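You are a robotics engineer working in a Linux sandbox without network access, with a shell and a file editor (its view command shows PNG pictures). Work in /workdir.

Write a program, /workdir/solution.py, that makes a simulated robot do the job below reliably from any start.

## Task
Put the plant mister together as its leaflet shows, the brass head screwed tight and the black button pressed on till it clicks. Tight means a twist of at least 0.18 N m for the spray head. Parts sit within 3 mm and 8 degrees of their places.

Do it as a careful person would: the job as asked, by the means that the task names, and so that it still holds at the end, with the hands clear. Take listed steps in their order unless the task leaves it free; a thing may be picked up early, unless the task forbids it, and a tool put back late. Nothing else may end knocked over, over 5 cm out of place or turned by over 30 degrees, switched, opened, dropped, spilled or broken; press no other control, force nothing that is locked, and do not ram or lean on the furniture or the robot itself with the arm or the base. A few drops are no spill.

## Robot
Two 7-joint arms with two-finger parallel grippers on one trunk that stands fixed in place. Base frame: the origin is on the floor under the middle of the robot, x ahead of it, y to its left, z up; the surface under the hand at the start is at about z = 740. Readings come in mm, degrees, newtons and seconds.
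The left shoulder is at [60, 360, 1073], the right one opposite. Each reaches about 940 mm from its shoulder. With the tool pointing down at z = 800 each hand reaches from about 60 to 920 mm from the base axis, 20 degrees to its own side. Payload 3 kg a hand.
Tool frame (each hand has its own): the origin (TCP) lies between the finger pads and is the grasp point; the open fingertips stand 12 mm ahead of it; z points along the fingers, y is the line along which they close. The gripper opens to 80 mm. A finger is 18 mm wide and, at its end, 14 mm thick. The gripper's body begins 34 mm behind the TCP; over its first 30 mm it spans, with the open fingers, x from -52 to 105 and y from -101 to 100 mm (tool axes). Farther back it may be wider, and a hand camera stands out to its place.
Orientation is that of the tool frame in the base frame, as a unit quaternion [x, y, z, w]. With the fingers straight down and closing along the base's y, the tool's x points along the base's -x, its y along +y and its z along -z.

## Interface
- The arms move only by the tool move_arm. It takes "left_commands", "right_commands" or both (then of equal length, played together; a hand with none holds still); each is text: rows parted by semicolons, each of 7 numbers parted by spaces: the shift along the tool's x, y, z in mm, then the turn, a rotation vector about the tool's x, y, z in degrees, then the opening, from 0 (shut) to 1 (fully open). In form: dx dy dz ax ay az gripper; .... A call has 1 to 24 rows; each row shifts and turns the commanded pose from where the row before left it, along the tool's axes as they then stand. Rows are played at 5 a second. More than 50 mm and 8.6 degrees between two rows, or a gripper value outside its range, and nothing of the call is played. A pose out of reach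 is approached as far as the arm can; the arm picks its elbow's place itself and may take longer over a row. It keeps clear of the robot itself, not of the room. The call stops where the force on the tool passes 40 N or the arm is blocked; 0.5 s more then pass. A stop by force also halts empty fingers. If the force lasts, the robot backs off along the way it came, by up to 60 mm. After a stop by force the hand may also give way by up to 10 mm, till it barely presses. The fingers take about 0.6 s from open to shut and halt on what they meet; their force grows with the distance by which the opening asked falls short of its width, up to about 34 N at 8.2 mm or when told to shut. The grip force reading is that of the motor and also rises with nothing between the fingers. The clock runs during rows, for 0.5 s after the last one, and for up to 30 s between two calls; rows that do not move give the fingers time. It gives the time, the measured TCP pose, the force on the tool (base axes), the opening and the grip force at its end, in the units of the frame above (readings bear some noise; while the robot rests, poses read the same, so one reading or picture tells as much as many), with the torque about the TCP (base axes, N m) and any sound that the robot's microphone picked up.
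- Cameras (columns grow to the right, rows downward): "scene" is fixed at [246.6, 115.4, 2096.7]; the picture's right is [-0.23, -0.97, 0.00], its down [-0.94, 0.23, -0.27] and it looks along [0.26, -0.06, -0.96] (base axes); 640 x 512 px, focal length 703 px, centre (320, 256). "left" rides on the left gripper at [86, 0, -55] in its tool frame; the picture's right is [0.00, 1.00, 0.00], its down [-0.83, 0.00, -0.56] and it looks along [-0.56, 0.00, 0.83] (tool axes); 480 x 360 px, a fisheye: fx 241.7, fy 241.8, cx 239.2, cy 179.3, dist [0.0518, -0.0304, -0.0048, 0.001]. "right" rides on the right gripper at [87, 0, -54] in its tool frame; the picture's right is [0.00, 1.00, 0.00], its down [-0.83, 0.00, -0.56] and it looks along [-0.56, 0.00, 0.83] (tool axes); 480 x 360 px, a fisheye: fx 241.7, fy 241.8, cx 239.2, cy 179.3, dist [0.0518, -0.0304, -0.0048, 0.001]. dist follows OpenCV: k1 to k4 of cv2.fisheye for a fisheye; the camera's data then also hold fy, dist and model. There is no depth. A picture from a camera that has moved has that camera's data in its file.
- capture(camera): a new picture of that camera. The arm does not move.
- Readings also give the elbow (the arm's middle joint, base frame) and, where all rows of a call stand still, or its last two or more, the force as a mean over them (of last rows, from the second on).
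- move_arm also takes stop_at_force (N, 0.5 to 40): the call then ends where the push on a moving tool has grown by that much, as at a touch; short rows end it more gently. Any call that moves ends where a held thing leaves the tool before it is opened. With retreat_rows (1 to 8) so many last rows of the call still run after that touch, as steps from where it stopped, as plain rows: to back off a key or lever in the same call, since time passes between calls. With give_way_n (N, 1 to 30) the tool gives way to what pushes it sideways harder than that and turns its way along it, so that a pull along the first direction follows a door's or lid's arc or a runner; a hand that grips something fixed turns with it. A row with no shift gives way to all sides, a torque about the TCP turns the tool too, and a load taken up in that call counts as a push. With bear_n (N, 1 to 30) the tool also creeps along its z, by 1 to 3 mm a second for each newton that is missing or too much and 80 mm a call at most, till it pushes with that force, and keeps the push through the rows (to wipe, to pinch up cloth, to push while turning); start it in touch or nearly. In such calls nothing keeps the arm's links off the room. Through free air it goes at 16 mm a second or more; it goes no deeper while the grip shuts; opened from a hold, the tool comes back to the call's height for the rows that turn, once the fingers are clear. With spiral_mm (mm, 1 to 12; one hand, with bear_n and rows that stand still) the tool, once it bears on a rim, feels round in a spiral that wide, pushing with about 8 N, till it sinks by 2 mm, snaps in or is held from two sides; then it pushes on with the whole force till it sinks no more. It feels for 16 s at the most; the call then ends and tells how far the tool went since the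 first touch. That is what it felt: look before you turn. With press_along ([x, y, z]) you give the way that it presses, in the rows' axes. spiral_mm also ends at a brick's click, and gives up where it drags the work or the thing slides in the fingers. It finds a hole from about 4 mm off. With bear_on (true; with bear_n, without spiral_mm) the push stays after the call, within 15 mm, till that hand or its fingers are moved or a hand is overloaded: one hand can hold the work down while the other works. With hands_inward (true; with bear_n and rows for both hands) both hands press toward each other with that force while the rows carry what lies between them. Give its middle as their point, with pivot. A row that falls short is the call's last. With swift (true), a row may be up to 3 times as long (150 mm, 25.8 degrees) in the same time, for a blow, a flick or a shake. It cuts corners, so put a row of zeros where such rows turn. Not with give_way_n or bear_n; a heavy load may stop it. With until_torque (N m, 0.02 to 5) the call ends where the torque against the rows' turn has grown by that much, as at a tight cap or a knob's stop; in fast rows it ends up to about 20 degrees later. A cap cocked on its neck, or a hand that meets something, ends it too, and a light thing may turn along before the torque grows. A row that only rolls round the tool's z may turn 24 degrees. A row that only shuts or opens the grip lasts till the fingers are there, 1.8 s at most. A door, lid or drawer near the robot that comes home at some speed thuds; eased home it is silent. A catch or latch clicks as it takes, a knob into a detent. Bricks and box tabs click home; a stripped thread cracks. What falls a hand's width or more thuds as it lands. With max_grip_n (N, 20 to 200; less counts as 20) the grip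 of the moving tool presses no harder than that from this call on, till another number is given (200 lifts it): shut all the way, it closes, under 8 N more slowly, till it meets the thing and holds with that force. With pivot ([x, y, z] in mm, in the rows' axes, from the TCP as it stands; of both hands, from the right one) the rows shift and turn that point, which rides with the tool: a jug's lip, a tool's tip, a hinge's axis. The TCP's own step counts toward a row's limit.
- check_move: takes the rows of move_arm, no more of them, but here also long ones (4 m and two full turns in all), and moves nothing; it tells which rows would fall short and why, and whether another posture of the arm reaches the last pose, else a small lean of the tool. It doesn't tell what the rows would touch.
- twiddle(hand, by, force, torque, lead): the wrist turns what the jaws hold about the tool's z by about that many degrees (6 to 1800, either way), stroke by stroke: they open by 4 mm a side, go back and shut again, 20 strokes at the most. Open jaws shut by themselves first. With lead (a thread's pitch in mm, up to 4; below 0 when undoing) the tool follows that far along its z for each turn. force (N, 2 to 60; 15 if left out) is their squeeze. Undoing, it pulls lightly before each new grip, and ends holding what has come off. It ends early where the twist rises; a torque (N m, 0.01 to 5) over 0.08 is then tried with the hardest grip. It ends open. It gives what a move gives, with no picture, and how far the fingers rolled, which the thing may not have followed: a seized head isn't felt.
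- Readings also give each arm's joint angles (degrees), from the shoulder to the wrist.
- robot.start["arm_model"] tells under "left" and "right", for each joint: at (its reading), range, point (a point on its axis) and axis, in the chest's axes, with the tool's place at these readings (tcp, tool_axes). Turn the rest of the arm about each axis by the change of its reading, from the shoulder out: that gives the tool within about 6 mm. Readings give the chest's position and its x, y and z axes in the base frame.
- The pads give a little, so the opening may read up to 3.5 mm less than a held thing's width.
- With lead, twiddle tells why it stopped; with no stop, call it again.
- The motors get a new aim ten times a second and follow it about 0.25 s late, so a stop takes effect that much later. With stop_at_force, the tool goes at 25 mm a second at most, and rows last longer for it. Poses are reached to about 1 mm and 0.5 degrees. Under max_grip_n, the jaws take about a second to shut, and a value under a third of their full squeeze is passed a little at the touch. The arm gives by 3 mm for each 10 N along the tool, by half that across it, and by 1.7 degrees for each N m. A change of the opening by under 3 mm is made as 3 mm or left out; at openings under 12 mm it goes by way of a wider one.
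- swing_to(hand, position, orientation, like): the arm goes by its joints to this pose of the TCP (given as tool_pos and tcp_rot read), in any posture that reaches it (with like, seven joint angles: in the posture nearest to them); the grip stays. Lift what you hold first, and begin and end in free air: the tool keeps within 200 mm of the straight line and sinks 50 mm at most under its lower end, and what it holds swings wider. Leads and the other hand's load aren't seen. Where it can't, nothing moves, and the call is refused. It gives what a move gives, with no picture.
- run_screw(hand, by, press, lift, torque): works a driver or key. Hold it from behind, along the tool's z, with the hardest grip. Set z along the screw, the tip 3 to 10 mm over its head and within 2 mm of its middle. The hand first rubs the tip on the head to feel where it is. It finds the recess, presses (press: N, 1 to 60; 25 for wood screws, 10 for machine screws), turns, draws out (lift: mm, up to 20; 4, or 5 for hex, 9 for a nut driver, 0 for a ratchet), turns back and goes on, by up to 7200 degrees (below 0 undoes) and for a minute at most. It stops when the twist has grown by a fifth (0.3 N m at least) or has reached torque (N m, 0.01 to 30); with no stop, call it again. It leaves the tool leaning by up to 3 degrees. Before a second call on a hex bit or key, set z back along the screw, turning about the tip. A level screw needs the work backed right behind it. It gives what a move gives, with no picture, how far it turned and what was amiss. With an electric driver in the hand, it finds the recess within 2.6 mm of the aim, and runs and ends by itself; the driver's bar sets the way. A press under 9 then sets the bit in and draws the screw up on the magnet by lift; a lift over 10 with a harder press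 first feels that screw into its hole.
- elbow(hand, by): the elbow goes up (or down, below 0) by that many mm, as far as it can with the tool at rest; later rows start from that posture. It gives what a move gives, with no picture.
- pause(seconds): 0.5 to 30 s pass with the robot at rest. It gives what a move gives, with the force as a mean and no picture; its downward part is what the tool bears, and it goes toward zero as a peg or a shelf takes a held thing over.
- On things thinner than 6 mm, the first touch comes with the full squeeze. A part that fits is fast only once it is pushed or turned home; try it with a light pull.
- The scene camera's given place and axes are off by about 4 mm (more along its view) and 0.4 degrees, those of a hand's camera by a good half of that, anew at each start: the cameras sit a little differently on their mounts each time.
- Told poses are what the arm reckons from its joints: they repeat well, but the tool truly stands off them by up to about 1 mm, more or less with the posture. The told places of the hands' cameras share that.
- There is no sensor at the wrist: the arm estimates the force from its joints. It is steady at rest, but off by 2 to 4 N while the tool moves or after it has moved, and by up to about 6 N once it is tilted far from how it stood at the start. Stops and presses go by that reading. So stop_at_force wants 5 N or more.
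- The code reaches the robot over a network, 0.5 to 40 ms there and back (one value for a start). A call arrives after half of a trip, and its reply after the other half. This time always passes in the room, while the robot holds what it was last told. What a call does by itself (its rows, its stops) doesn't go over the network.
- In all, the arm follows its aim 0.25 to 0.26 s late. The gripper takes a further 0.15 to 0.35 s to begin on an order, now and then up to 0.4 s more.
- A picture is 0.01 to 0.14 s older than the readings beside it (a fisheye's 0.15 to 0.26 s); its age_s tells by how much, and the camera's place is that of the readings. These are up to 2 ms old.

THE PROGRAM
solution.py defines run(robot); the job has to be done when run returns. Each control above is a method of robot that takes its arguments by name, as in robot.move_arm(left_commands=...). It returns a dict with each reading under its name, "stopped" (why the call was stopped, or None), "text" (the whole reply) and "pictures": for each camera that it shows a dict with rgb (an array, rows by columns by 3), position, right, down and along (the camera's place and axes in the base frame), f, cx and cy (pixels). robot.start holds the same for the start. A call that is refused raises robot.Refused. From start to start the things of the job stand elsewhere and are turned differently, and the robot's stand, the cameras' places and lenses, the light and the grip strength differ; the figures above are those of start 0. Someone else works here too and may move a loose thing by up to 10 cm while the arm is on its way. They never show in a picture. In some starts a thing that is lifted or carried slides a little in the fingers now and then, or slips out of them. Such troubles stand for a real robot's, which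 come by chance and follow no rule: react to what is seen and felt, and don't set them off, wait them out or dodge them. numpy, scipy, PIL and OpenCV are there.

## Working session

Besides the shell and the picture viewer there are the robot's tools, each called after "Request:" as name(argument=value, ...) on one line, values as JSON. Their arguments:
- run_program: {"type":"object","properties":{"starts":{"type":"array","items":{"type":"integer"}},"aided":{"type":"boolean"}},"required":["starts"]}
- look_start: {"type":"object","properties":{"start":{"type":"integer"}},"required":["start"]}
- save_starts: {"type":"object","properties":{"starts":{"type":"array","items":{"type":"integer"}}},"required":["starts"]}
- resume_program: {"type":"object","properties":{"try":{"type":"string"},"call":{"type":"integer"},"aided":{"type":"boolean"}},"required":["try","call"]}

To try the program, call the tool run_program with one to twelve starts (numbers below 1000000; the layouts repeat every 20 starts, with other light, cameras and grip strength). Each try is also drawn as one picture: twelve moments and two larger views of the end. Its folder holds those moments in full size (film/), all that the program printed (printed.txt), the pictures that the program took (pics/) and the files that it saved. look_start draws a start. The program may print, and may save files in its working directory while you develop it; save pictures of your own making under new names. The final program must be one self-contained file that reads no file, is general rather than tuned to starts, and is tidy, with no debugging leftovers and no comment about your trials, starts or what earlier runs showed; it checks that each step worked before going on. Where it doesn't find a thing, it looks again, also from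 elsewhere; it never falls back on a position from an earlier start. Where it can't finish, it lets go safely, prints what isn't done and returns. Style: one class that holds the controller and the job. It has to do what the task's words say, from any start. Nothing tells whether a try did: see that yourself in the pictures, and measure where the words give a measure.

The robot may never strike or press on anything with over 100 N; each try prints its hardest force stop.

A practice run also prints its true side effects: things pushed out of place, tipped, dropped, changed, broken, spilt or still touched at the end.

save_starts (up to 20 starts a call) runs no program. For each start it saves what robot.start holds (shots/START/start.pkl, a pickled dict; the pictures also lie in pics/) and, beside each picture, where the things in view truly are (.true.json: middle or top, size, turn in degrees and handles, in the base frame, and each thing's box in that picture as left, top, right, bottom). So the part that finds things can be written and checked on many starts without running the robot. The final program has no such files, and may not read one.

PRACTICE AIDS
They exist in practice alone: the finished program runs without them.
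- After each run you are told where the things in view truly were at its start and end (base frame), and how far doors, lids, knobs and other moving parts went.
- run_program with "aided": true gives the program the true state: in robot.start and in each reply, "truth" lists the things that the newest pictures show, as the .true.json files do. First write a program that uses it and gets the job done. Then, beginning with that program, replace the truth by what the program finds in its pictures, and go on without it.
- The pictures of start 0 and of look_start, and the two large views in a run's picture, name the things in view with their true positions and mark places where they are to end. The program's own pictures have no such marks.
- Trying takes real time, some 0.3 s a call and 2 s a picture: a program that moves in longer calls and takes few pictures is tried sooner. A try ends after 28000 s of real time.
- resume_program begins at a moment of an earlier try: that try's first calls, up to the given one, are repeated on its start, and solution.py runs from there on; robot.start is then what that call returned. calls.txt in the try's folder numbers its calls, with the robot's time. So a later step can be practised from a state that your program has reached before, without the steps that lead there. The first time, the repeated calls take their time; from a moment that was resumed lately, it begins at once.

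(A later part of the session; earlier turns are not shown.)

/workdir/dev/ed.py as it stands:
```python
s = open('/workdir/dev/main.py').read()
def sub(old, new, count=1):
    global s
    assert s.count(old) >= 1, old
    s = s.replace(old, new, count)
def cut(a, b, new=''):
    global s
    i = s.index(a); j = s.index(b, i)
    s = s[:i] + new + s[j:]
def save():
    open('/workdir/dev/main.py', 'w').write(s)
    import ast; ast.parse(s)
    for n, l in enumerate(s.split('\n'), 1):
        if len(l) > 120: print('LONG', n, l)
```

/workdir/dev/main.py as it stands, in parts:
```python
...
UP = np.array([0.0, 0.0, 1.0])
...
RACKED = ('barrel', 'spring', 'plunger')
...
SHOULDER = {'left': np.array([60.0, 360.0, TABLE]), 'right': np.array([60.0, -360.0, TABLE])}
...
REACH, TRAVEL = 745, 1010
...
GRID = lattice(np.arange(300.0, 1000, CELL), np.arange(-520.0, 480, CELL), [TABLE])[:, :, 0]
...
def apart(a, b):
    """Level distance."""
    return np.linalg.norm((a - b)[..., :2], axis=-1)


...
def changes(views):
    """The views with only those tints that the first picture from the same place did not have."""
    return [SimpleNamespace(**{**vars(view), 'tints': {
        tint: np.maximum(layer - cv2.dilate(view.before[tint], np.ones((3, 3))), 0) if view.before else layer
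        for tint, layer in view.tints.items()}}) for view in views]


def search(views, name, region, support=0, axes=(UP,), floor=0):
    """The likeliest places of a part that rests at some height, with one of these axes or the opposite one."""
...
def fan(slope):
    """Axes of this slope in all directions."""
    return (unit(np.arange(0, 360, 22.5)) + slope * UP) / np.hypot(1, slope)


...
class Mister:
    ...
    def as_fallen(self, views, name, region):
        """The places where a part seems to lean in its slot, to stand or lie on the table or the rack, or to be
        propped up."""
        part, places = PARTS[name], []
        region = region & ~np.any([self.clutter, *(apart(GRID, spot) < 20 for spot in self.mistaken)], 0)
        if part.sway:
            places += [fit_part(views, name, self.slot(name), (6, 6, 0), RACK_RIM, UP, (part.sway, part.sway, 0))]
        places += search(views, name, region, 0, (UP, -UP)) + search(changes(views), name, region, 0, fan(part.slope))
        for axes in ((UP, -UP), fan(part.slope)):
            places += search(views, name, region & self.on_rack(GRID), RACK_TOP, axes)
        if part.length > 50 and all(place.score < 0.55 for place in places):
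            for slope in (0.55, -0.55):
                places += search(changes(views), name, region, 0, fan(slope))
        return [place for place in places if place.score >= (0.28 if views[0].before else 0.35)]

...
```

```bash
cd /workdir; sed -n 830,1230p dev/main.py
```

```text
            options.append((min(room, 25) - abs(offset + 30) / 20, heading, room))
        return max(options)[1:]

    def workable(self, base, clearance, margin):
        """Whether both hands reach a bottle here, with room to turn the head and to hold the bottle."""
        if not all(470 < apart(base, shoulder) < REACH - margin for shoulder in SHOULDER.values()):
            return False
        ring = raised(base, CROWN_GRIP + 35) + 110 * unit(np.arange(0, 360, 10))
        return min(clearance(ring), self.choose_hold(base, clearance)[1]) > 12 + margin / 2

    def free_spots(self, name):
        """Places on the bare table, the best first: away from other things, and near the part."""
        bare = ndimage.minimum_filter(ndimage.uniform_filter(self.wood, 15), 15) > 0.5
        bare |= apart(GRID, self.at[name]) < 60
        spots = GRID[::5, ::5][bare[::5, ::5]]
        spots = spots[(abs(spots[:, 0] - 600) <= 100) & (abs(spots[:, 1]) < 280)]
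        others = [base for other, base in self.at.items() if other != name]
        others += [self.rack.centre + d * unit(self.rack.yaw) for d in (-65, 0, 65)]
        gaps = np.min([apart(spots, other) for other in others], 0)
        order = np.argsort(apart(spots, self.at[name]) / 5 - np.minimum(gaps, 140))
        return spots[order][gaps[order] > 85]

    def spot_for(self, turn, lean):
        """A free place where the held part can be put down and taken up again by its top, and the hand's yaw for
        putting it down: about `turn` from the heading."""
        name, hand = self.held.name, self.held.hand
        clearance, top = self.obstacles(name), self.held.offset + PARTS[name].grip * self.held.axis
        for least, spot, slack in product((25, 12, 6), self.free_spots(name), (0, -25, 25)):
            tcp = spot + 15 * UP
            yaw = unwind(hand, tcp, bearing(spot - SHOULDER[hand]) + turn + slack, lean)
            if yaw is not None and apart(spot, SHOULDER[hand]) < REACH:
                axes = tool_axes(yaw, lean)
                again = hand_points(raised(tcp + axes @ top, 15), bearing(axes @ self.held.axis) + 180, 0, 40)
                if clearance(np.vstack([hand_points(tcp, yaw, lean, 80), again])) > least:
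                    return spot, yaw
        raise RuntimeError(f'there is no room to put the {name} down')

    # Handling

    def reach_for(self, hand, name):
        """Hovers over a part until two looks agree on its place. Gives the grip to take it with."""
        for _ in range(6):
            self.make_room(hand)
            if name in self.handled:
                self.examine(hand, name)
            grip, nozzle = self.choose_grip(hand, name), self.nozzle
            self.opening[hand] = grip.opening / 80
            self.travel(hand, raised(self.at[name] + grip.shift, TRAVEL - TABLE), grip.yaw, grip.lean)
            if name in self.handled:
                return grip
            for height in (TRAVEL - TABLE, (self.at[name] + grip.shift)[2] - TABLE + 45):
                expected = self.at[name]
                self.move(hand, raised(expected + grip.shift, height), grip.yaw, grip.lean, **caution(grip.room))
                if not self.track([self.look(hand)], name):
                    self.survey()
                    break
                if apart(self.at[name], expected) > 8 or abs(wrap(self.nozzle - nozzle)) > 8:
                    break
            else:
                return grip
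        raise RuntimeError(f'the {name} does not stay in one place')

    def pick(self, hand, name):
        """Shuts the fingers on a part, which centres it between them, and notes how they hold it."""
        grip = self.reach_for(hand, name)
        tcp = self.at[name] + grip.shift
        self.tried.append(grip)
        self.move(hand, tcp + 20 * UP, grip.yaw, grip.lean, within=0.8, **caution(grip.room))
        self.handled.add(name)
        self.move(hand, tcp, grip.yaw, grip.lean, step=2 if caution(grip.room) else 10, stop_at_force=15)
        width = self.jaws(hand, 0)
        if abs(width - grip.width) > 4:
            self.jaws(hand, grip.opening)
            raise RuntimeError(f'the fingers shut to {width:.0f} mm on the {name}')
        self.tried = []
        into_tool = self.axes(hand).T
        offset = into_tool @ (tcp - self.tcp(hand)) * [1, 0, 1] - into_tool @ grip.shift
        self.held = SimpleNamespace(name=name, hand=hand, grip=grip, width=width, offset=offset,
                                    axis=into_tool @ self.up[name])

    def holds(self, hand):
        return self.held is not None and self.held.hand == hand and abs(self.width(hand) - self.held.width) < 5

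    def grip_for(self, base, yaw, lean):
        """Where the TCP has to be for the held part to be at this base."""
        return base - tool_axes(yaw, lean) @ self.held.offset

    def carry(self, goal, yaw):
        """Takes the held part through the air at its grip's lean, no higher than the things on the way need."""
        hand, lean = self.held.hand, self.held.grip.lean
        start = self.tcp(hand)
        load = (corners(self.load())[::7] - start) @ self.axes(hand)
        swept = [[x, y, 0] + points for x, y, turn in np.linspace([*start[:2], self.yaw[hand]], [*goal[:2], yaw], 16)
                 for points in (hand_points(0, turn, lean, self.width(hand)), load @ tool_axes(turn, lean).T)]
        height = headroom(self.obstacles(self.held.name), np.vstack(swept), max(start[2], goal[2]))
        self.move(hand, raised(start, height - TABLE), step=25)
        self.move(hand, raised(goal, height - TABLE), yaw, lean, step=25)
        if height > goal[2]:
            self.move(hand, goal, yaw, lean, step=25)

    def let_go(self, rise):
        """Opens the hand and takes it up; a hand that leans far first backs out from under the nozzle."""
        hand = self.held.hand
        beneath = self.held.name == 'head' and self.angles(hand)[1] > 30
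        self.jaws(hand, 80 if beneath else self.width(hand) + 20)
        self.held = None
        if beneath:
            self.move(hand, self.tcp(hand) - 35 * self.axes(hand)[:, 2], within=15, step=15)
        self.move(hand, self.tcp(hand) + rise * UP, within=15)

    def set_down(self, base, yaw, lean):
        name, hand = self.held.name, self.held.hand
        self.at[name], self.up[name] = base, tool_axes(yaw, lean) @ self.held.axis
        tcp = self.grip_for(base, yaw, lean)
        above = tcp + (25 + self.floor(name)) * UP
        self.carry(above, yaw)
        self.move(hand, above, yaw, lean)
        self.glide(hand, tcp - UP, yaw, lean, step=5, stop_at_force=8)
        self.let_go(45)

    def upright_pose(self, base):
        """The yaw and lean at which the hand holds its part upright over this place."""
        hand, lean = self.held.hand, self.held.grip.upright
        heading = bearing(base - SHOULDER[hand])
        return heading + SIDEWAYS * INWARD[hand] if abs(lean) > 15 else heading / 2, lean

    def lay_out(self):
        """Puts the held part on a free place: rolled toward upright, or else with its top toward the shoulder."""
        name, hand, grip = self.held.name, self.held.hand, self.held.grip
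        turn = SIDEWAYS * INWARD[hand] if grip.release > grip.lean else grip.yaw + 180 - bearing(self.up[name])
        spot, yaw = self.spot_for(turn, grip.release)
        axes = tool_axes(yaw, grip.release)
        base = axes @ self.held.offset
        points = np.vstack([corners(slices(name, base, axes @ self.held.axis)), hand_points(0, yaw, grip.release, 0)])
        self.set_down(spot + base - points[:, 2].min() * UP, yaw, grip.release)

    def take(self, name):
        """Picks a part up so that the hand can hold it upright; where it rests badly, it is first put down better."""
        for _ in range(5):
            self.pick(self.choose_hand(self.at[name], self.at['bottle']), name)
            if self.held.grip.upright is not None:
                return
            self.lay_out()
        raise RuntimeError(f'the {name} does not come to rest where the hand can take it')

    # The job

    def stand_bottle(self):
        """Moves the bottle where it can't be worked on as it rests."""
        clearance = self.obstacles('bottle', *RACKED, 'head')
        if tilt(self.up['bottle']) < 4 and self.workable(self.at['bottle'], clearance, 0):
            return
        spot = next((spot for spot in self.free_spots('bottle') if self.workable(spot, clearance, 15)), None)
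        if spot is None:
            raise RuntimeError('there is no room to work on the bottle')
        self.take('bottle')
        hand = self.held.hand
        self.set_down(spot, *self.upright_pose(spot))
        self.up['bottle'] = UP
        self.move(hand, self.tcp(hand), lean=0)
        if not self.track([self.look(hand)], 'bottle'):
            raise RuntimeError('the bottle does not stand where it was put')

    def aim(self):
        """Brings the held part over the bottle, and gives the hand's yaw and lean for lowering it."""
        hand, height = self.held.hand, self.top() + 22 + PARTS[self.held.name].profile[0, 1]
        for _ in range(5):
            expected = self.at['bottle']
            yaw, lean = self.upright_pose(expected)
            self.carry(self.grip_for(raised(expected, height), yaw, lean), yaw)
            view = self.look(hand)
            if not self.track([view], 'bottle'):
                self.survey()
                self.make_room(hand)
            elif apart(self.at['bottle'], expected) < 6:
                pump = [piece for piece in self.pieces('bottle') if piece[1] != GREEN]
                if pump:  # its outline is more exact than that of the clear wall
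                    self.at['bottle'] = fit([view], pump, self.at['bottle'], (4, 4, 0), NECK_TOP + 1).base
                return yaw, lean
        raise RuntimeError('the bottle does not stay in one place')

    def lower(self, yaw, lean):
        """Lowers the held part onto the assembly; where it meets a rim, it tries again a little beside that."""
        hand, name = self.held.hand, self.held.name
        release, entry = PARTS[name].release, self.top()
        for x, y in ((0, 0), (1.8, 0), (-1.8, 0), (0, 1.5), (0, -1.5), (3.5, 0), (-3.5, 0), (5, 0), (-5, 0)):
            foot = self.grip_for(self.at['bottle'] + tool_axes(yaw) @ [x, y, 0], yaw, lean)
            self.move(hand, foot + (entry + 10) * UP, yaw, lean, within=0.6)
            reply = self.glide(hand, foot + release * UP, yaw, lean, step=5, stop_at_force=10)
            if not self.holds(hand):
                raise RuntimeError(f'the {name} slipped out')
            height = self.tcp(hand)[2] - foot[2]
            if name == 'button':
                if not clicked(reply):
                    reply = self.play(hand, [STILL] * 8, bear_n=20)
                if clicked(reply):
                    return
            elif height < release + 10:
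                return
            self.move(hand, self.tcp(hand) + (entry + 10 - height) * UP, within=15)
        raise RuntimeError(f'the {name} does not go on')

    def fit_on(self, name):
        """Takes a part to the bottle, and makes sure that it sits there."""
        if name == 'barrel':
            self.stand_bottle()
            self.handled.discard('bottle')
        self.take(name)
        part, hand, gripped = PARTS[name], self.held.hand, self.held.grip.yaw
        self.lower(*self.aim())
        self.add_to_stack(name)
        self.let_go(self.top() + 35 - part.release - part.grip)
        self.move(hand, self.tcp(hand), lean=0)
        if name == 'head':
            self.nozzle += self.yaw[hand] - gripped
        if not (self.check_spring(hand) if name == 'spring' else self.sits([self.look(hand)], name)):
            raise RuntimeError(f'the {name} does not seem to sit on the bottle')

    def over_head(self, yaw):
        """Hovers with the right hand over the assembly until it is seen to be right below."""
        self.opening['right'] = 0.75
        for _ in range(4):
            expected = self.at['bottle']
            if apart(self.tcp('right'), expected) > 30:
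                self.travel('right', raised(expected, 190), yaw)
            elif abs(self.yaw['right'] - yaw) > 30:
                self.roll('right', self.yaw['right'] - yaw)
            self.move('right', raised(expected, 190), yaw, 0)
            if not self.track([self.look('right')], 'bottle'):
                raise RuntimeError('the bottle is not under the hand')
            if apart(self.at['bottle'], expected) < 12:
                return
        raise RuntimeError('the bottle does not stay in one place')

    def grip_head(self, yaw, press):
        """Grips the head with the palm on the plunger, then goes deeper by `press` for the arm to bear down."""
        self.move('right', raised(self.at['bottle'], CROWN_GRIP), yaw, 0, step=15)
        self.play('right', [STILL] * 4, bear_n=6)
        width = self.jaws('right', 0)
        if not 25 < width < 39:
            raise RuntimeError(f'the fingers shut to {width:.0f} mm on the head')
        self.play('right', [[0, 0, press, 0, 0, 0]])

    def leave_head(self):
        self.jaws('right', 60)
        self.move('right', self.tcp('right') + 55 * UP, within=15)

    def run_down(self, goal):
        """Turns the head, pressed down, past the end of its thread until the nozzle points toward `goal`."""
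        self.make_room('right')
        for _ in range(16):
            heading = bearing(self.at['bottle'] - SHOULDER['right'])
            expected = self.nozzle
            yaw = heading + 100 + wrap(expected - heading - 100, 180)
            self.over_head(yaw)
            lag = wrap(self.nozzle - expected)
            self.turned -= lag
            left = max(THREAD_TURN - self.turned, 0)
            left += (self.nozzle - left - goal + 15) % 360 - 15
            if left < 15 and self.turned > THREAD_TURN - 15:
                return
            if abs(wrap(lag, 180)) > 20:
                continue
            self.grip_head(yaw, 2)
            self.roll('right', min(left, 180, yaw - heading + 105))
            self.turned += yaw - self.yaw['right']
            self.nozzle -= yaw - self.yaw['right']
            self.stack['head'] = np.interp(self.turned, (0, THREAD_TURN), (PARTS['head'].seat, HEAD_DOWN))
            self.leave_head()
        raise RuntimeError('the head does not follow the hand')

    def hold_bottle(self, heading):
        """Grips the bottle from the side with the left hand, its wrist turned over. Gives the head's height."""
        self.make_room('left')
        self.park('left')
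        self.opening['left'] = 1.0
        base, forward = self.at['bottle'], unit(heading)
        outward = unit(bearing(base - SHOULDER['left']))
        stage = raised(SHOULDER['left'] + max(apart(base, SHOULDER['left']) - 30, 580) * outward, 350)
        self.swing('left', stage, heading, HOLD_LEAN, HOLD_POSTURE)
        self.hold = SimpleNamespace(stage=stage, back=raised(base, HOLD_HEIGHT) - 55 * forward)
        self.move('left', self.hold.back + 140 * UP, heading, HOLD_LEAN)
        self.move('left', self.hold.back + 30 * UP, heading, HOLD_LEAN, step=20)
        view = self.look('left')
        seen = fit([view], self.pieces('bottle'), base, (8, 8, 3))
        if seen.score < 0.3 or apart(seen.base, base) > 8:
            raise RuntimeError('the bottle is not in front of the hand')
        self.move('left', self.hold.back, heading, HOLD_LEAN, step=15)
        self.move('left', raised(base, HOLD_HEIGHT) - 7 * forward, heading, HOLD_LEAN, step=15)
        width = self.jaws('left', 0)
        if abs(width - 56) > 5:
            raise RuntimeError(f'the fingers shut to {width:.0f} mm on the bottle')
        home = seen.base + HEAD_DOWN * UP
        return (fit([view], slices('head', home, bores=False), home, (1, 1, 10)).base - seen.base)[2]

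    def release_bottle(self):
        self.jaws('left', 80)
        if self.tcp('left')[2] < self.hold.back[2] + 130:
            self.move('left', raised(self.hold.back, self.tcp('left')[2] - TABLE), step=15)
            self.move('left', self.hold.back + 140 * UP)
        self.move('left', self.hold.stage)
        self.swing('left', PARK['left'], 0.0, 0.0, PARK_POSTURE)
        self.hold = None

    def torque(self, *rows):
        """Plays rows with the right hand. Gives the twist between the hands, as the mean of their readings."""
        reply = self.play('right', rows)
        if reply['stopped']:
            raise RuntimeError(f'the right hand was stopped: {reply["stopped"]}')
        return (reply['right_moment'][2] - reply['left_moment'][2]) / 2

    def twist(self):
        """Turns the head on the held bottle, and gives the highest torque that the hands felt.

        Where the pads slip, a finger comes to push the nozzle; the palm on the plunger keeps the head centred.
        """
        heading = bearing(self.at['bottle'] - SHOULDER['right'])
        self.over_head(heading + 60 + wrap(self.nozzle + 138 - heading - 60))
        yaw = self.yaw['right'] + wrap(self.nozzle + 138 - self.yaw['right'])
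        slack = np.mean([self.torque(STILL) for _ in range(3)])
        self.grip_head(yaw, 6)
        felt = twist = 0.0
        for _ in range(13):
            before, felt = felt, self.torque([0, 0, 0, 0, 0, 3], STILL, STILL) - slack
            twist = max(twist, (before + felt) / 2)
            if twist > FIRM:
                break
        self.nozzle -= min(yaw - self.yaw['right'], 8 if twist > TIGHT else 36)
        self.leave_head()
        return twist

    def screw(self):
        heading, _ = self.choose_hold(self.at['bottle'], self.obstacles('bottle'))
        self.run_down(heading + 55)
        height = self.hold_bottle(heading)
        twist = self.twist()
        self.park('right')
        self.release_bottle()
        if twist < TIGHT or height > HEAD_DOWN + 3.5:
            self.turned = THREAD_TURN - 180
            raise RuntimeError(f'the head is {height - HEAD_DOWN:.0f} mm over its seat and took {twist:.2f} N m')
        self.tight = True

    def clear_hands(self):
        """Lets go of everything, where it is safe, and takes the hands away."""
        if any(map(self.holds, SHOULDER)):
            self.set_down(self.at[self.held.name], self.held.grip.yaw, self.held.grip.lean)
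        self.held = None
        for hand in ('right', 'left'):
            if hand == 'left' and self.hold:
                self.release_bottle()
            self.jaws(hand, max(self.width(hand) + 10, 30) if self.tcp(hand)[2] < TRAVEL - 5 else 80)
            self.park(hand)

    def remaining(self):
        """The steps that are still to be done, in the leaflet's order."""
        return [step for step in STEPS if not (self.tight if step == 'screwing' else step in self.stack)]

    def assemble(self):
        failures = Counter()
        self.survey()
        while self.remaining():
            step = self.remaining()[0]
            try:
                if step == 'screwing':
                    self.screw()
                else:
                    self.fit_on(step)
            except RuntimeError as trouble:
                failures[step] += 1
                if failures[step] == TRIES:
                    raise
                print(f'Trying again: {trouble}.')
                self.clear_hands()
                self.survey()

    def run(self):
        try:
            self.assemble()
            print('The mister is put together.')
        except RuntimeError as trouble:
            undone = ', '.join(STEPS[step] for step in self.remaining()) or 'the last check'
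            print(f'Stopped: {trouble}. Not done: {undone}.')
        try:
            self.clear_hands()
        except RuntimeError as trouble:
            print(f'The hands are not clear: {trouble}.')


def run(robot):
    Mister(robot).run()
```

```bash
cd /workdir/dev; python3 - <<'E'
from ed import *
sub("""        region = region & ~np.any([self.clutter, *(apart(GRID, spot) < 20 for spot in self.mistaken)], 0)
""","""        region = region & np.any([apart(GRID, shoulder) < REACH + 50 for shoulder in SHOULDER.values()], 0)
        region &= ~np.any([self.clutter, *(apart(GRID, spot) < 20 for spot in self.mistaken)], 0)
""")
sub("""        places += search(views, name, region, 0, (UP, -UP)) + search(changes(views), name, region, 0, fan(part.slope))
""","""        places += search(changes(views) if name in RACKED else views, name, region, 0, (UP, -UP))
        places += search(changes(views), name, region, 0, fan(part.slope))
""")
save()
E
cd ..; cat mkdrop.sh; cat dev/drop.py 2>/dev/null | head -80; ./mkdrop.sh "DROPS=[]; LATE=['spring']; HEIGHT=(50,100); SIDE=(5,40); LEAN=(0,25); SEED=3; PEEK=False"
```

```text
#!/bin/sh
cat /workdir/dev/main.py /workdir/dev/tail.py /workdir/dev/drop.py > /workdir/solution.py
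echo "LATE = (); SEED, HEIGHT, SIDE, LEAN, PEEK = 0, (50, 110), (5, 25), (0, 0), False; $1" >> /workdir/solution.py


class Drop(Dev):
    def __init__(self, robot):
        super().__init__(robot)
        self.rng = np.random.default_rng(int(self.tcp('left').sum() * 10) + SEED); self.todo = set(DROPS); self.late = set(LATE)
    def carry(self, goal, yaw):
        name, hand = self.held.name, self.held.hand
        if name in self.todo:
            self.todo.remove(name); h = self.rng.uniform(*HEIGHT)
            self.move(hand, self.tcp(hand) + h * UP, step=25)
            self.glide(hand, self.tcp(hand) + self.rng.uniform(*SIDE) * unit(bearing(goal - self.tcp(hand)) + self.rng.uniform(-60, 60)), lean=self.rng.uniform(*LEAN))
            self.jaws(hand, self.width(hand) + 25); self.call(self.robot.pause, seconds=2); self.held = None
            raise RuntimeError(f'{name} dropped')
        super().carry(goal, yaw)
    def lower(self, yaw, lean):
        name, hand = self.held.name, self.held.hand
        if name in self.late:
            self.late.remove(name); foot = self.grip_for(self.at['bottle'], yaw, lean)
            self.move(hand, foot + (self.top() + 10) * UP, yaw, lean, within=0.6); self.move(hand, foot + (self.top() + self.rng.uniform(-4, 6)) * UP, yaw, lean)
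            self.jaws(hand, self.width(hand) + 25); self.call(self.robot.pause, seconds=2); self.held = None
            raise RuntimeError(f'{name} dropped late')
        super().lower(yaw, lean)
    def screw(self):
        if not PEEK: self.tight = True; return
        super().screw()

def run(robot):
    job = Drop(robot)
    try:
        job.run()
        job.verdict()
    finally:
        pickle.dump(job.log, open('log.pkl', 'wb'))
        open('dev.txt', 'w').write('\n'.join(job.lines) + '\n')
```

Request:
run_program(starts=[6,11,17,3], aided=true)

```text
start 6: the program ran to its end; ended at 224 s after 159 calls; force stops 0; side effects: none; picture: runs/042_start6/film.png
truly, at the start (base frame, mm): mister bottle middle [500.0, -18.0, 797.0], turned 111.0 degrees; pump barrel middle [648.0, 117.0, 807.0], turned -113.0 degrees; pump spring middle [628.0, 72.0, 788.0], turned -113.0 degrees; pump plunger middle [608.0, 26.0, 793.0], turned -113.0 degrees; spray head middle [534.0, -124.0, 756.0], turned -167.0 degrees; thumb button middle [593.0, -258.0, 748.0], turned 31.0 degrees; clear pane middle [637.0, -469.0, 803.0], turned 0.0 degrees; corner post middle [487.0, -460.0, 819.0], turned 0.0 degrees; pump parts holder middle [628.0, 72.0, 761.0], turned -113.0 degrees; clear pane middle [637.0, -513.0, 803.0], turned 0.0 degrees; corner post middle [487.0, -510.0, 819.0], turned -90.0 degrees; mister leaflet middle [896.0, -92.0, 873.0], turned -82.0 degrees; clear pane middle [637.0, -557.0, 803.0], turned 0.0 degrees; corner post middle [487.0, -560.0, 819.0], turned -90.0 degrees; pane holder middle [637.0, -535.0, 753.0], turned -90.0 degrees; clear pane middle [637.0, -601.0, 803.0], turned 0.0 degrees
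truly, at the end (base frame, mm): mister bottle middle [500.0, -18.0, 797.0], turned 111.0 degrees; pump barrel middle [500.0, -17.0, 811.0], turned -123.0 degrees; pump plunger middle [500.0, -17.0, 881.0], turned -118.0 degrees; spray head middle [511.0, -21.0, 868.0], turned 161.0 degrees; thumb button middle [500.0, -17.0, 911.0], turned 44.0 degrees; corner post middle [487.0, -460.0, 819.0], turned 0.0 degrees; corner post middle [487.0, -510.0, 819.0], turned -90.0 degrees; corner post middle [487.0, -560.0, 819.0], turned -90.0 degrees; corner post middle [487.0, -610.0, 819.0], turned -180.0 degrees; post holder middle [487.0, -535.0, 753.0], turned -90.0 degrees; clear pane middle [637.0, -469.0, 803.0], turned 0.0 degrees; clear pane middle [637.0, -513.0, 803.0], turned 0.0 degrees; clear pane middle [637.0, -557.0, 803.0], turned 0.0 degrees; clear pane middle [637.0, -601.0, 803.0], turned 0.0 degrees; pane holder middle [637.0, -535.0, 753.0], turned -90.0 degrees
Trying again: spring dropped late.
The mister is put together.

start 11: the program ran to its end; ended at 266 s after 182 calls; force stops 0; side effects: none; picture: runs/042_start11/film.png
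truly, at the start (base frame, mm): mister bottle middle [547.0, -19.0, 797.0], turned 141.0 degrees; pump barrel middle [578.0, 205.0, 807.0], turned -69.0 degrees; pump spring middle [594.0, 158.0, 788.0], turned -69.0 degrees; pump plunger middle [612.0, 111.0, 793.0], turned -69.0 degrees; spray head middle [633.0, -123.0, 756.0], turned -65.0 degrees; thumb button middle [683.0, -38.0, 748.0], turned 54.0 degrees; corner post middle [487.0, -410.0, 819.0], turned 0.0 degrees; pump parts holder middle [594.0, 158.0, 761.0], turned -69.0 degrees; clear pane middle [637.0, -419.0, 803.0], turned 0.0 degrees; corner post middle [487.0, -460.0, 819.0], turned -90.0 degrees; clear pane middle [637.0, -463.0, 803.0], turned 0.0 degrees; corner post middle [487.0, -510.0, 819.0], turned -90.0 degrees; clear pane middle [637.0, -507.0, 803.0], turned 0.0 degrees; post holder middle [487.0, -485.0, 753.0], turned -90.0 degrees; pane holder middle [637.0, -485.0, 753.0], turned -90.0 degrees; corner post middle [487.0, -560.0, 819.0], turned 180.0 degrees
truly, at the end (base frame, mm): mister bottle middle [547.0, -19.0, 797.0], turned 141.0 degrees; pump barrel middle [548.0, -19.0, 811.0], turned -76.0 degrees; pump plunger middle [548.0, -19.0, 881.0], turned -75.0 degrees; spray head middle [544.0, -8.0, 868.0], turned -71.0 degrees; thumb button middle [548.0, -19.0, 911.0], turned 47.0 degrees; corner post middle [487.0, -460.0, 819.0], turned -90.0 degrees; corner post middle [487.0, -510.0, 819.0], turned -90.0 degrees; corner post middle [487.0, -410.0, 819.0], turned 0.0 degrees; corner post middle [487.0, -560.0, 819.0], turned 180.0 degrees; post holder middle [487.0, -485.0, 753.0], turned -90.0 degrees; clear pane middle [637.0, -463.0, 803.0], turned 0.0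 degrees; clear pane middle [637.0, -507.0, 803.0], turned 0.0 degrees; clear pane middle [637.0, -419.0, 803.0], turned 0.0 degrees; clear pane middle [637.0, -551.0, 803.0], turned 0.0 degrees; pane holder middle [637.0, -485.0, 753.0], turned -90.0 degrees
Trying again: spring dropped late.
The mister is put together.

start 17: the program ran to its end; ended at 249 s after 158 calls; force stops 0; side effects: none; picture: runs/042_start17/film.png
truly, at the start (base frame, mm): mister bottle middle [630.0, 21.0, 797.0], turned 145.0 degrees; pump barrel middle [666.0, 222.0, 807.0], turned -90.0 degrees; pump spring middle [665.0, 173.0, 788.0], turned -90.0 degrees; pump plunger middle [665.0, 123.0, 793.0], turned -90.0 degrees; spray head middle [591.0, -155.0, 756.0], turned 54.0 degrees; thumb button middle [555.0, -4.0, 748.0], turned 27.0 degrees; clear pane middle [637.0, -419.0, 803.0], turned 0.0 degrees; corner post middle [487.0, -410.0, 819.0], turned 0.0 degrees; clear pane middle [637.0, -463.0, 803.0], turned 0.0 degrees; pump parts holder middle [665.0, 173.0, 761.0], turned -90.0 degrees; mister leaflet middle [876.0, -19.0, 873.0], turned -87.0 degrees; corner post middle [487.0, -460.0, 819.0], turned -90.0 degrees; clear pane middle [637.0, -507.0, 803.0], turned 0.0 degrees; corner post middle [487.0, -510.0, 819.0], turned -90.0 degrees; pane holder middle [637.0, -485.0, 753.0], turned -90.0 degrees; clear pane middle [637.0, -551.0, 803.0], turned 0.0 degrees
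truly, at the end (base frame, mm): mister bottle middle [630.0, 21.0, 797.0], turned 145.0 degrees; pump plunger middle [631.0, 20.0, 881.0], turned -121.0 degrees; spray head middle [624.0, 12.0, 868.0], turned 53.0 degrees; thumb button middle [631.0, 20.0, 911.0], turned -40.0 degrees; corner post middle [487.0, -460.0, 819.0], turned -90.0 degrees; corner post middle [487.0, -510.0, 819.0], turned -90.0 degrees; corner post middle [487.0, -410.0, 819.0], turned 0.0 degrees; corner post middle [487.0, -560.0, 819.0], turned -180.0 degrees; post holder middle [487.0, -485.0, 753.0], turned -90.0 degrees; clear pane middle [637.0, -463.0, 803.0], turned 0.0 degrees; clear pane middle [637.0, -507.0, 803.0], turned 0.0 degrees; clear pane middle [637.0, -419.0, 803.0], turned 0.0 degrees; clear pane middle [637.0, -551.0, 803.0], turned 0.0 degrees; pane holder middle [637.0, -485.0, 753.0], turned -90.0 degrees
Trying again: spring dropped late.
The mister is put together.

start 3: the program ran to its end; ended at 232 s after 160 calls; force stops 0; side effects: none; picture: runs/042_start3/film.png
truly, at the start (base frame, mm): mister bottle middle [487.0, 132.0, 797.0], turned 14.0 degrees; pump barrel middle [667.0, 137.0, 807.0], turned -105.0 degrees; pump spring middle [653.0, 89.0, 788.0], turned -105.0 degrees; pump plunger middle [640.0, 41.0, 793.0], turned -105.0 degrees; spray head middle [691.0, -55.0, 756.0], turned -86.0 degrees; thumb button middle [650.0, -134.0, 748.0], turned 70.0 degrees; corner post middle [537.0, -360.0, 819.0], turned 0.0 degrees; corner post middle [537.0, -410.0, 819.0], turned -90.0 degrees; clear pane middle [687.0, -369.0, 803.0], turned 0.0 degrees; corner post middle [537.0, -460.0, 819.0], turned -90.0 degrees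; pump parts holder middle [653.0, 89.0, 761.0], turned -105.0 degrees; clear pane middle [687.0, -413.0, 803.0], turned 0.0 degrees; post holder middle [537.0, -435.0, 753.0], turned -90.0 degrees; corner post middle [537.0, -510.0, 819.0], turned 180.0 degrees; clear pane middle [687.0, -457.0, 803.0], turned 0.0 degrees; pane holder middle [687.0, -435.0, 753.0], turned -90.0 degrees
truly, at the end (base frame, mm): mister bottle middle [487.0, 132.0, 797.0], turned 14.0 degrees; pump barrel middle [487.0, 133.0, 811.0], turned -109.0 degrees; pump plunger middle [487.0, 133.0, 881.0], turned -106.0 degrees; spray head middle [493.0, 141.0, 868.0], turned -126.0 degrees; thumb button middle [487.0, 133.0, 911.0], turned 86.0 degrees; corner post middle [537.0, -460.0, 819.0], turned -90.0 degrees; corner post middle [537.0, -510.0, 819.0], turned 180.0 degrees; corner post middle [537.0, -410.0, 819.0], turned -90.0 degrees; corner post middle [537.0, -360.0, 819.0], turned 0.0 degrees; post holder middle [537.0, -435.0, 753.0], turned -90.0 degrees; clear pane middle [687.0, -501.0, 803.0], turned 0.0 degrees; clear pane middle [687.0, -457.0, 803.0], turned 0.0 degrees; clear pane middle [687.0, -413.0, 803.0], turned 0.0 degrees; clear pane middle [687.0, -369.0, 803.0], turned 0.0 degrees; pane holder middle [687.0, -435.0, 753.0], turned -90.0 degrees
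Trying again: spring dropped late.
The mister is put together.
```

```bash
cd /workdir; ./mkdrop.sh "DROPS=['spring','plunger','button']; HEIGHT=(50,100); SIDE=(5,40); LEAN=(0,25); SEED=11; PEEK=False"; grep -E "find|grip |lowered|twist|area" runs/042_start6/dev.txt | head -30
```

```text
36 lowered barrel calls 4 stops 0
80 find spring 4 False tilt 0 b 0 true 0 err [127.4  90.7 -47. ] at [501. -18. 834.]
83 area spring True [69.75]
101 lowered plunger calls 3 stops 0
125 lowered head calls 2 stops 0
150 lowered button calls 4 stops 0
```

Request:
run_program(starts=[1,4,8,13,15,18], aided=true)

```text
start 1: the program ran to its end; ended at 600 s after 355 calls; force stops 0; side effects: none; picture: runs/043_start1/film.png
truly, at the start (base frame, mm): mister bottle middle [600.0, 149.0, 797.0], turned -120.0 degrees; pump barrel middle [724.0, 272.0, 807.0], turned -70.0 degrees; pump spring middle [739.0, 225.0, 788.0], turned -70.0 degrees; pump plunger middle [756.0, 178.0, 793.0], turned -70.0 degrees; spray head middle [722.0, -47.0, 756.0], turned -161.0 degrees; thumb button middle [789.0, -202.0, 748.0], turned -87.0 degrees; corner post middle [587.0, -360.0, 819.0], turned 0.0 degrees; pump parts holder middle [739.0, 225.0, 761.0], turned -70.0 degrees; corner post middle [587.0, -410.0, 819.0], turned -90.0 degrees
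truly, at the end (base frame, mm): mister bottle middle [600.0, 149.0, 797.0], turned -120.0 degrees; pump plunger middle [601.0, 149.0, 881.0], turned 156.0 degrees; spray head middle [610.0, 154.0, 868.0], turned -154.0 degrees; thumb button middle [601.0, 149.0, 911.0], turned 83.0 degrees; corner post middle [587.0, -460.0, 819.0], turned -90.0 degrees; corner post middle [587.0, -510.0, 819.0], turned 180.0 degrees; corner post middle [587.0, -410.0, 819.0], turned -90.0 degrees; corner post middle [587.0, -360.0, 819.0], turned 0.0 degrees; post holder middle [587.0, -435.0, 753.0], turned -90.0 degrees; clear pane middle [737.0, -501.0, 803.0], turned 0.0 degrees; clear pane middle [737.0, -457.0, 803.0], turned 0.0 degrees; clear pane middle [737.0, -413.0, 803.0], turned 0.0 degrees; clear pane middle [737.0, -369.0, 803.0], turned 0.0 degrees
Trying again: spring dropped.
Trying again: plunger dropped.
Trying again: button dropped.
The mister is put together.

start 4: the program ran to its end; ended at 522 s after 326 calls; force stops 0; side effects: none; picture: runs/043_start4/film.png
truly, at the start (base frame, mm): mister bottle middle [685.0, 141.0, 797.0], turned -60.0 degrees; pump barrel middle [646.0, 41.0, 807.0], turned -108.0 degrees; pump spring middle [629.0, -5.0, 788.0], turned -108.0 degrees; pump plunger middle [614.0, -53.0, 793.0], turned -108.0 degrees; spray head middle [668.0, -158.0, 756.0], turned 61.0 degrees; thumb button middle [447.0, -66.0, 748.0], turned 96.0 degrees; pump parts holder middle [629.0, -5.0, 761.0], turned -108.0 degrees; corner post middle [487.0, -460.0, 819.0], turned 0.0 degrees; clear pane middle [637.0, -469.0, 803.0], turned 0.0 degrees; mister leaflet middle [886.0, -29.0, 873.0], turned -92.0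 degrees; corner post middle [487.0, -510.0, 819.0], turned -90.0 degrees; clear pane middle [637.0, -513.0, 803.0], turned 0.0 degrees
truly, at the end (base frame, mm): mister bottle middle [559.0, 159.0, 797.0], turned -79.0 degrees; pump plunger middle [559.0, 158.0, 881.0], turned -88.0 degrees; spray head middle [548.0, 156.0, 868.0], turned 12.0 degrees; thumb button middle [560.0, 158.0, 911.0], turned 108.0 degrees; corner post middle [487.0, -460.0, 819.0], turned 0.0 degrees; corner post middle [487.0, -510.0, 819.0], turned -90.0 degrees; corner post middle [487.0, -560.0, 819.0], turned -90.0 degrees; corner post middle [487.0, -610.0, 819.0], turned -180.0 degrees; post holder middle [487.0, -535.0, 753.0], turned -90.0 degrees; clear pane middle [637.0, -469.0, 803.0], turned 0.0 degrees; clear pane middle [637.0, -513.0, 803.0], turned 0.0 degrees; clear pane middle [637.0, -557.0, 803.0], turned 0.0 degrees; clear pane middle [637.0, -601.0, 803.0], turned 0.0 degrees; pane holder middle [637.0, -535.0, 753.0], turned -90.0 degrees
Trying again: spring dropped.
Trying again: plunger dropped.
Trying again: button dropped.
The mister is put together.

start 8: the program crashed; ended at 256 s after 162 calls; force stops 0; side effects: none; picture: runs/043_start8/film.png
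truly, at the start (base frame, mm): mister bottle middle [668.0, 62.0, 797.0], turned -125.0 degrees; pump barrel middle [741.0, 259.0, 807.0], turned -105.0 degrees; pump spring middle [727.0, 212.0, 788.0], turned -105.0 degrees; pump plunger middle [714.0, 164.0, 793.0], turned -105.0 degrees; spray head middle [531.0, -107.0, 756.0], turned -113.0 degrees; thumb button middle [577.0, -3.0, 748.0], turned -99.0 degrees; corner post middle [587.0, -360.0, 819.0], turned 0.0 degrees; corner post middle [587.0, -410.0, 819.0], turned -90.0 degrees; clear pane middle [737.0, -369.0, 803.0], turned 0.0 degrees; pump parts holder middle [727.0, 212.0, 761.0], turned -105.0 degrees; clear pane middle [737.0, -413.0, 803.0], turned 0.0 degrees; corner post middle [587.0, -460.0, 819.0], turned -90.0 degrees; post holder middle [587.0, -435.0, 753.0], turned -90.0 degrees; clear pane middle [737.0, -457.0, 803.0], turned 0.0 degrees; corner post middle [587.0, -510.0, 819.0], turned -180.0 degrees; pane holder middle [737.0, -435.0, 753.0], turned -90.0 degrees
truly, at the end (base frame, mm): mister bottle middle [668.0, 62.0, 797.0], turned -125.0 degrees; pump barrel middle [669.0, 62.0, 811.0], turned -115.0 degrees; pump plunger middle [714.0, 164.0, 793.0], turned -105.0 degrees; spray head middle [531.0, -107.0, 756.0], turned -113.0 degrees; thumb button middle [577.0, -3.0, 748.0], turned -99.0 degrees; pump parts holder middle [727.0, 212.0, 761.0], turned -105.0 degrees; corner post middle [587.0, -360.0, 819.0], turned 0.0 degrees; mister leaflet middle [938.0, 32.0, 873.0], turned -98.0 degrees
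Trying again: spring dropped.
Trying again: the spring does not seem to sit on the bottle.
Traceback (most recent call last):
  File "solution.py", line 1199, in assemble
    self.fit_on(step)
    ~~~~~~~~~~~^^^^^^
  File "solution.py", line 1302, in fit_on
    super().fit_on(name)
    ~~~~~~~~~~~~~~^^^^^^
  File "solution.py", line 1048, in fit_on
    raise RuntimeError(f'the {name} does not seem to sit on the bottle')
RuntimeError: the spring does not seem to sit on the bottle

During handling of the above exception, another exception occurred:

Traceback (most recent call last):
  File "solution.py", line 1353, in run
    job.run()
    ~~~~~~~^^
  File "solution.py", line 1210, in run
    self.assemble()
    ~~~~~~~~~~~~~^^
  File "solution.py", line 1206, in assemble
    self.survey()
    ~~~~~~~~~~~^^
  File "solution.py", line 596, in survey
    missing = self.identify(views)
  File "solution.py", line 1262, in identify
    m = super().identify(views)
  File "solution.py", line 615, in identify
    if name not in self.stack and not (self.held and self.held.name == name or self.find(views, name, region)):
                                                                               ~~~~~~~~~^^^^^^^^^^^^^^^^^^^^^
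  File "solution.py", line 1269, in find
    self.say('find', name, len(views), r, 'tilt', round(tilt(self.up[name])), 'b', round(bearing(self.up[name])), 'true', t['tilt'], 'err', self.at[name] + PARTS[name].length / 2 * self.up[name] - c, 'at', c.round(), *SOCKETS); SOCKETS.clear()
                                                                                                                                            ~~~~~~~^^^^^^
KeyError: 'spring'

start 13: the program ran to its end; ended at 552 s after 334 calls; force stops 0; side effects: none; picture: runs/043_start13/film.png
truly, at the start (base frame, mm): mister bottle middle [611.0, -92.0, 797.0], turned 124.0 degrees; pump barrel middle [780.0, 151.0, 807.0], turned -109.0 degrees; pump spring middle [763.0, 105.0, 788.0], turned -109.0 degrees; pump plunger middle [747.0, 57.0, 793.0], turned -109.0 degrees; spray head middle [786.0, -256.0, 756.0], turned 15.0 degrees; thumb button middle [774.0, -132.0, 748.0], turned 98.0 degrees; pump parts holder middle [763.0, 105.0, 761.0], turned -109.0 degrees; corner post middle [587.0, -460.0, 819.0], turned 0.0 degrees; mister leaflet middle [971.0, -5.0, 873.0], turned -85.0 degrees; corner post middle [587.0, -510.0, 819.0], turned -90.0 degrees; clear pane middle [737.0, -469.0, 803.0], turned 0.0 degrees; corner post middle [587.0, -560.0, 819.0], turned -90.0 degrees; clear pane middle [737.0, -513.0, 803.0], turned 0.0 degrees
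truly, at the end (base frame, mm): mister bottle middle [611.0, -92.0, 797.0], turned 124.0 degrees; pump plunger middle [611.0, -92.0, 881.0], turned -104.0 degrees; spray head middle [601.0, -96.0, 868.0], turned 22.0 degrees; thumb button middle [611.0, -92.0, 911.0], turned 101.0 degrees; corner post middle [587.0, -460.0, 819.0], turned 0.0 degrees; corner post middle [587.0, -510.0, 819.0], turned -90.0 degrees; corner post middle [587.0, -560.0, 819.0], turned -90.0 degrees; corner post middle [587.0, -610.0, 819.0], turned 180.0 degrees; post holder middle [587.0, -535.0, 753.0], turned -90.0 degrees; clear pane middle [737.0, -469.0, 803.0], turned 0.0 degrees; clear pane middle [737.0, -513.0, 803.0], turned 0.0 degrees; clear pane middle [737.0, -557.0, 803.0], turned 0.0 degrees
Trying again: spring dropped.
Trying again: plunger dropped.
Trying again: the plunger is not where it seemed to be.
Trying again: button dropped.
The mister is put together.

start 15: the program ran to its end; ended at 354 s after 187 calls; force stops 0; side effects: none; picture: runs/043_start15/film.png
truly, at the start (base frame, mm): mister bottle middle [689.0, -19.0, 797.0], turned -167.0 degrees; pump barrel middle [524.0, 114.0, 807.0], turned -61.0 degrees; pump spring middle [546.0, 70.0, 788.0], turned -61.0 degrees; pump plunger middle [570.0, 26.0, 793.0], turned -61.0 degrees; spray head middle [638.0, -122.0, 756.0], turned 43.0 degrees; thumb button middle [689.0, -265.0, 748.0], turned 136.0 degrees; corner post middle [487.0, -510.0, 819.0], turned 0.0 degrees; clear pane middle [637.0, -519.0, 803.0], turned 0.0 degrees; corner post middle [487.0, -560.0, 819.0], turned -90.0 degrees; clear pane middle [637.0, -563.0, 803.0], turned 0.0 degrees; pump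 parts holder middle [546.0, 70.0, 761.0], turned -61.0 degrees; corner post middle [487.0, -610.0, 819.0], turned -90.0 degrees; clear pane middle [637.0, -607.0, 803.0], turned 0.0 degrees; post holder middle [487.0, -585.0, 753.0], turned -90.0 degrees; pane holder middle [637.0, -585.0, 753.0], turned -90.0 degrees; corner post middle [487.0, -660.0, 819.0], turned 180.0 degrees
truly, at the end (base frame, mm): mister bottle middle [689.0, -19.0, 797.0], turned -167.0 degrees; pump barrel middle [690.0, -20.0, 811.0], turned -76.0 degrees; pump plunger middle [570.0, 26.0, 793.0], turned -61.0 degrees; spray head middle [638.0, -122.0, 756.0], turned 43.0 degrees; thumb button middle [689.0, -265.0, 748.0], turned 136.0 degrees; corner post middle [487.0, -510.0, 819.0], turned 0.0 degrees; corner post middle [487.0, -560.0, 819.0], turned -90.0 degrees; corner post middle [487.0, -610.0, 819.0], turned -90.0 degrees; corner post middle [487.0, -660.0, 819.0], turned 180.0 degrees; post holder middle [487.0, -585.0, 753.0], turned -90.0 degrees; clear pane middle [637.0, -519.0, 803.0], turned 0.0 degrees; clear pane middle [637.0, -563.0, 803.0], turned 0.0 degrees; clear pane middle [637.0, -607.0, 803.0], turned 0.0 degrees; clear pane middle [637.0, -651.0, 803.0], turned 0.0 degrees; pane holder middle [637.0, -585.0, 753.0], turned -90.0 degrees
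Trying again: spring dropped.
Trying again: the spring is not where it seemed to be.
Stopped: the right hand fell 64 mm short. Not done: the spring put in, the plunger put in, the head put on, the head screwed tight, the button clicked on.

start 18: the program ran to its end; ended at 624 s after 397 calls; force stops 0; side effects: none; picture: runs/043_start18/film.png
truly, at the start (base frame, mm): mister bottle middle [699.0, 241.0, 797.0], turned -89.0 degrees; pump barrel middle [602.0, 214.0, 807.0], turned -87.0 degrees; pump spring middle [603.0, 165.0, 788.0], turned -87.0 degrees; pump plunger middle [605.0, 115.0, 793.0], turned -87.0 degrees; spray head middle [641.0, 47.0, 756.0], turned 1.0 degrees; thumb button middle [703.0, -295.0, 748.0], turned 118.0 degrees; pump parts holder middle [603.0, 165.0, 761.0], turned -87.0 degrees; corner post middle [537.0, -410.0, 819.0], turned 0.0 degrees
truly, at the end (base frame, mm): mister bottle middle [500.0, 0.0, 797.0], turned -103.0 degrees; pump plunger middle [501.0, 0.0, 881.0], turned -157.0 degrees; spray head middle [490.0, -4.0, 868.0], turned 18.0 degrees; thumb button middle [501.0, 0.0, 911.0], turned 137.0 degrees; corner post middle [537.0, -460.0, 819.0], turned -90.0 degrees; corner post middle [537.0, -510.0, 819.0], turned -90.0 degrees; corner post middle [537.0, -410.0, 819.0], turned 0.0 degrees; corner post middle [537.0, -560.0, 819.0], turned -180.0 degrees; post holder middle [537.0, -485.0, 753.0], turned -90.0 degrees; clear pane middle [687.0, -463.0, 803.0], turned 0.0 degrees; clear pane middle [687.0, -507.0, 803.0], turned 0.0 degrees; clear pane middle [687.0, -419.0, 803.0], turned 0.0 degrees; clear pane middle [687.0, -551.0, 803.0], turned 0.0 degrees; pane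 holder middle [687.0, -485.0, 753.0], turned -90.0 degrees
Trying again: spring dropped.
Trying again: plunger dropped.
Trying again: button dropped.
The mister is put together.
```

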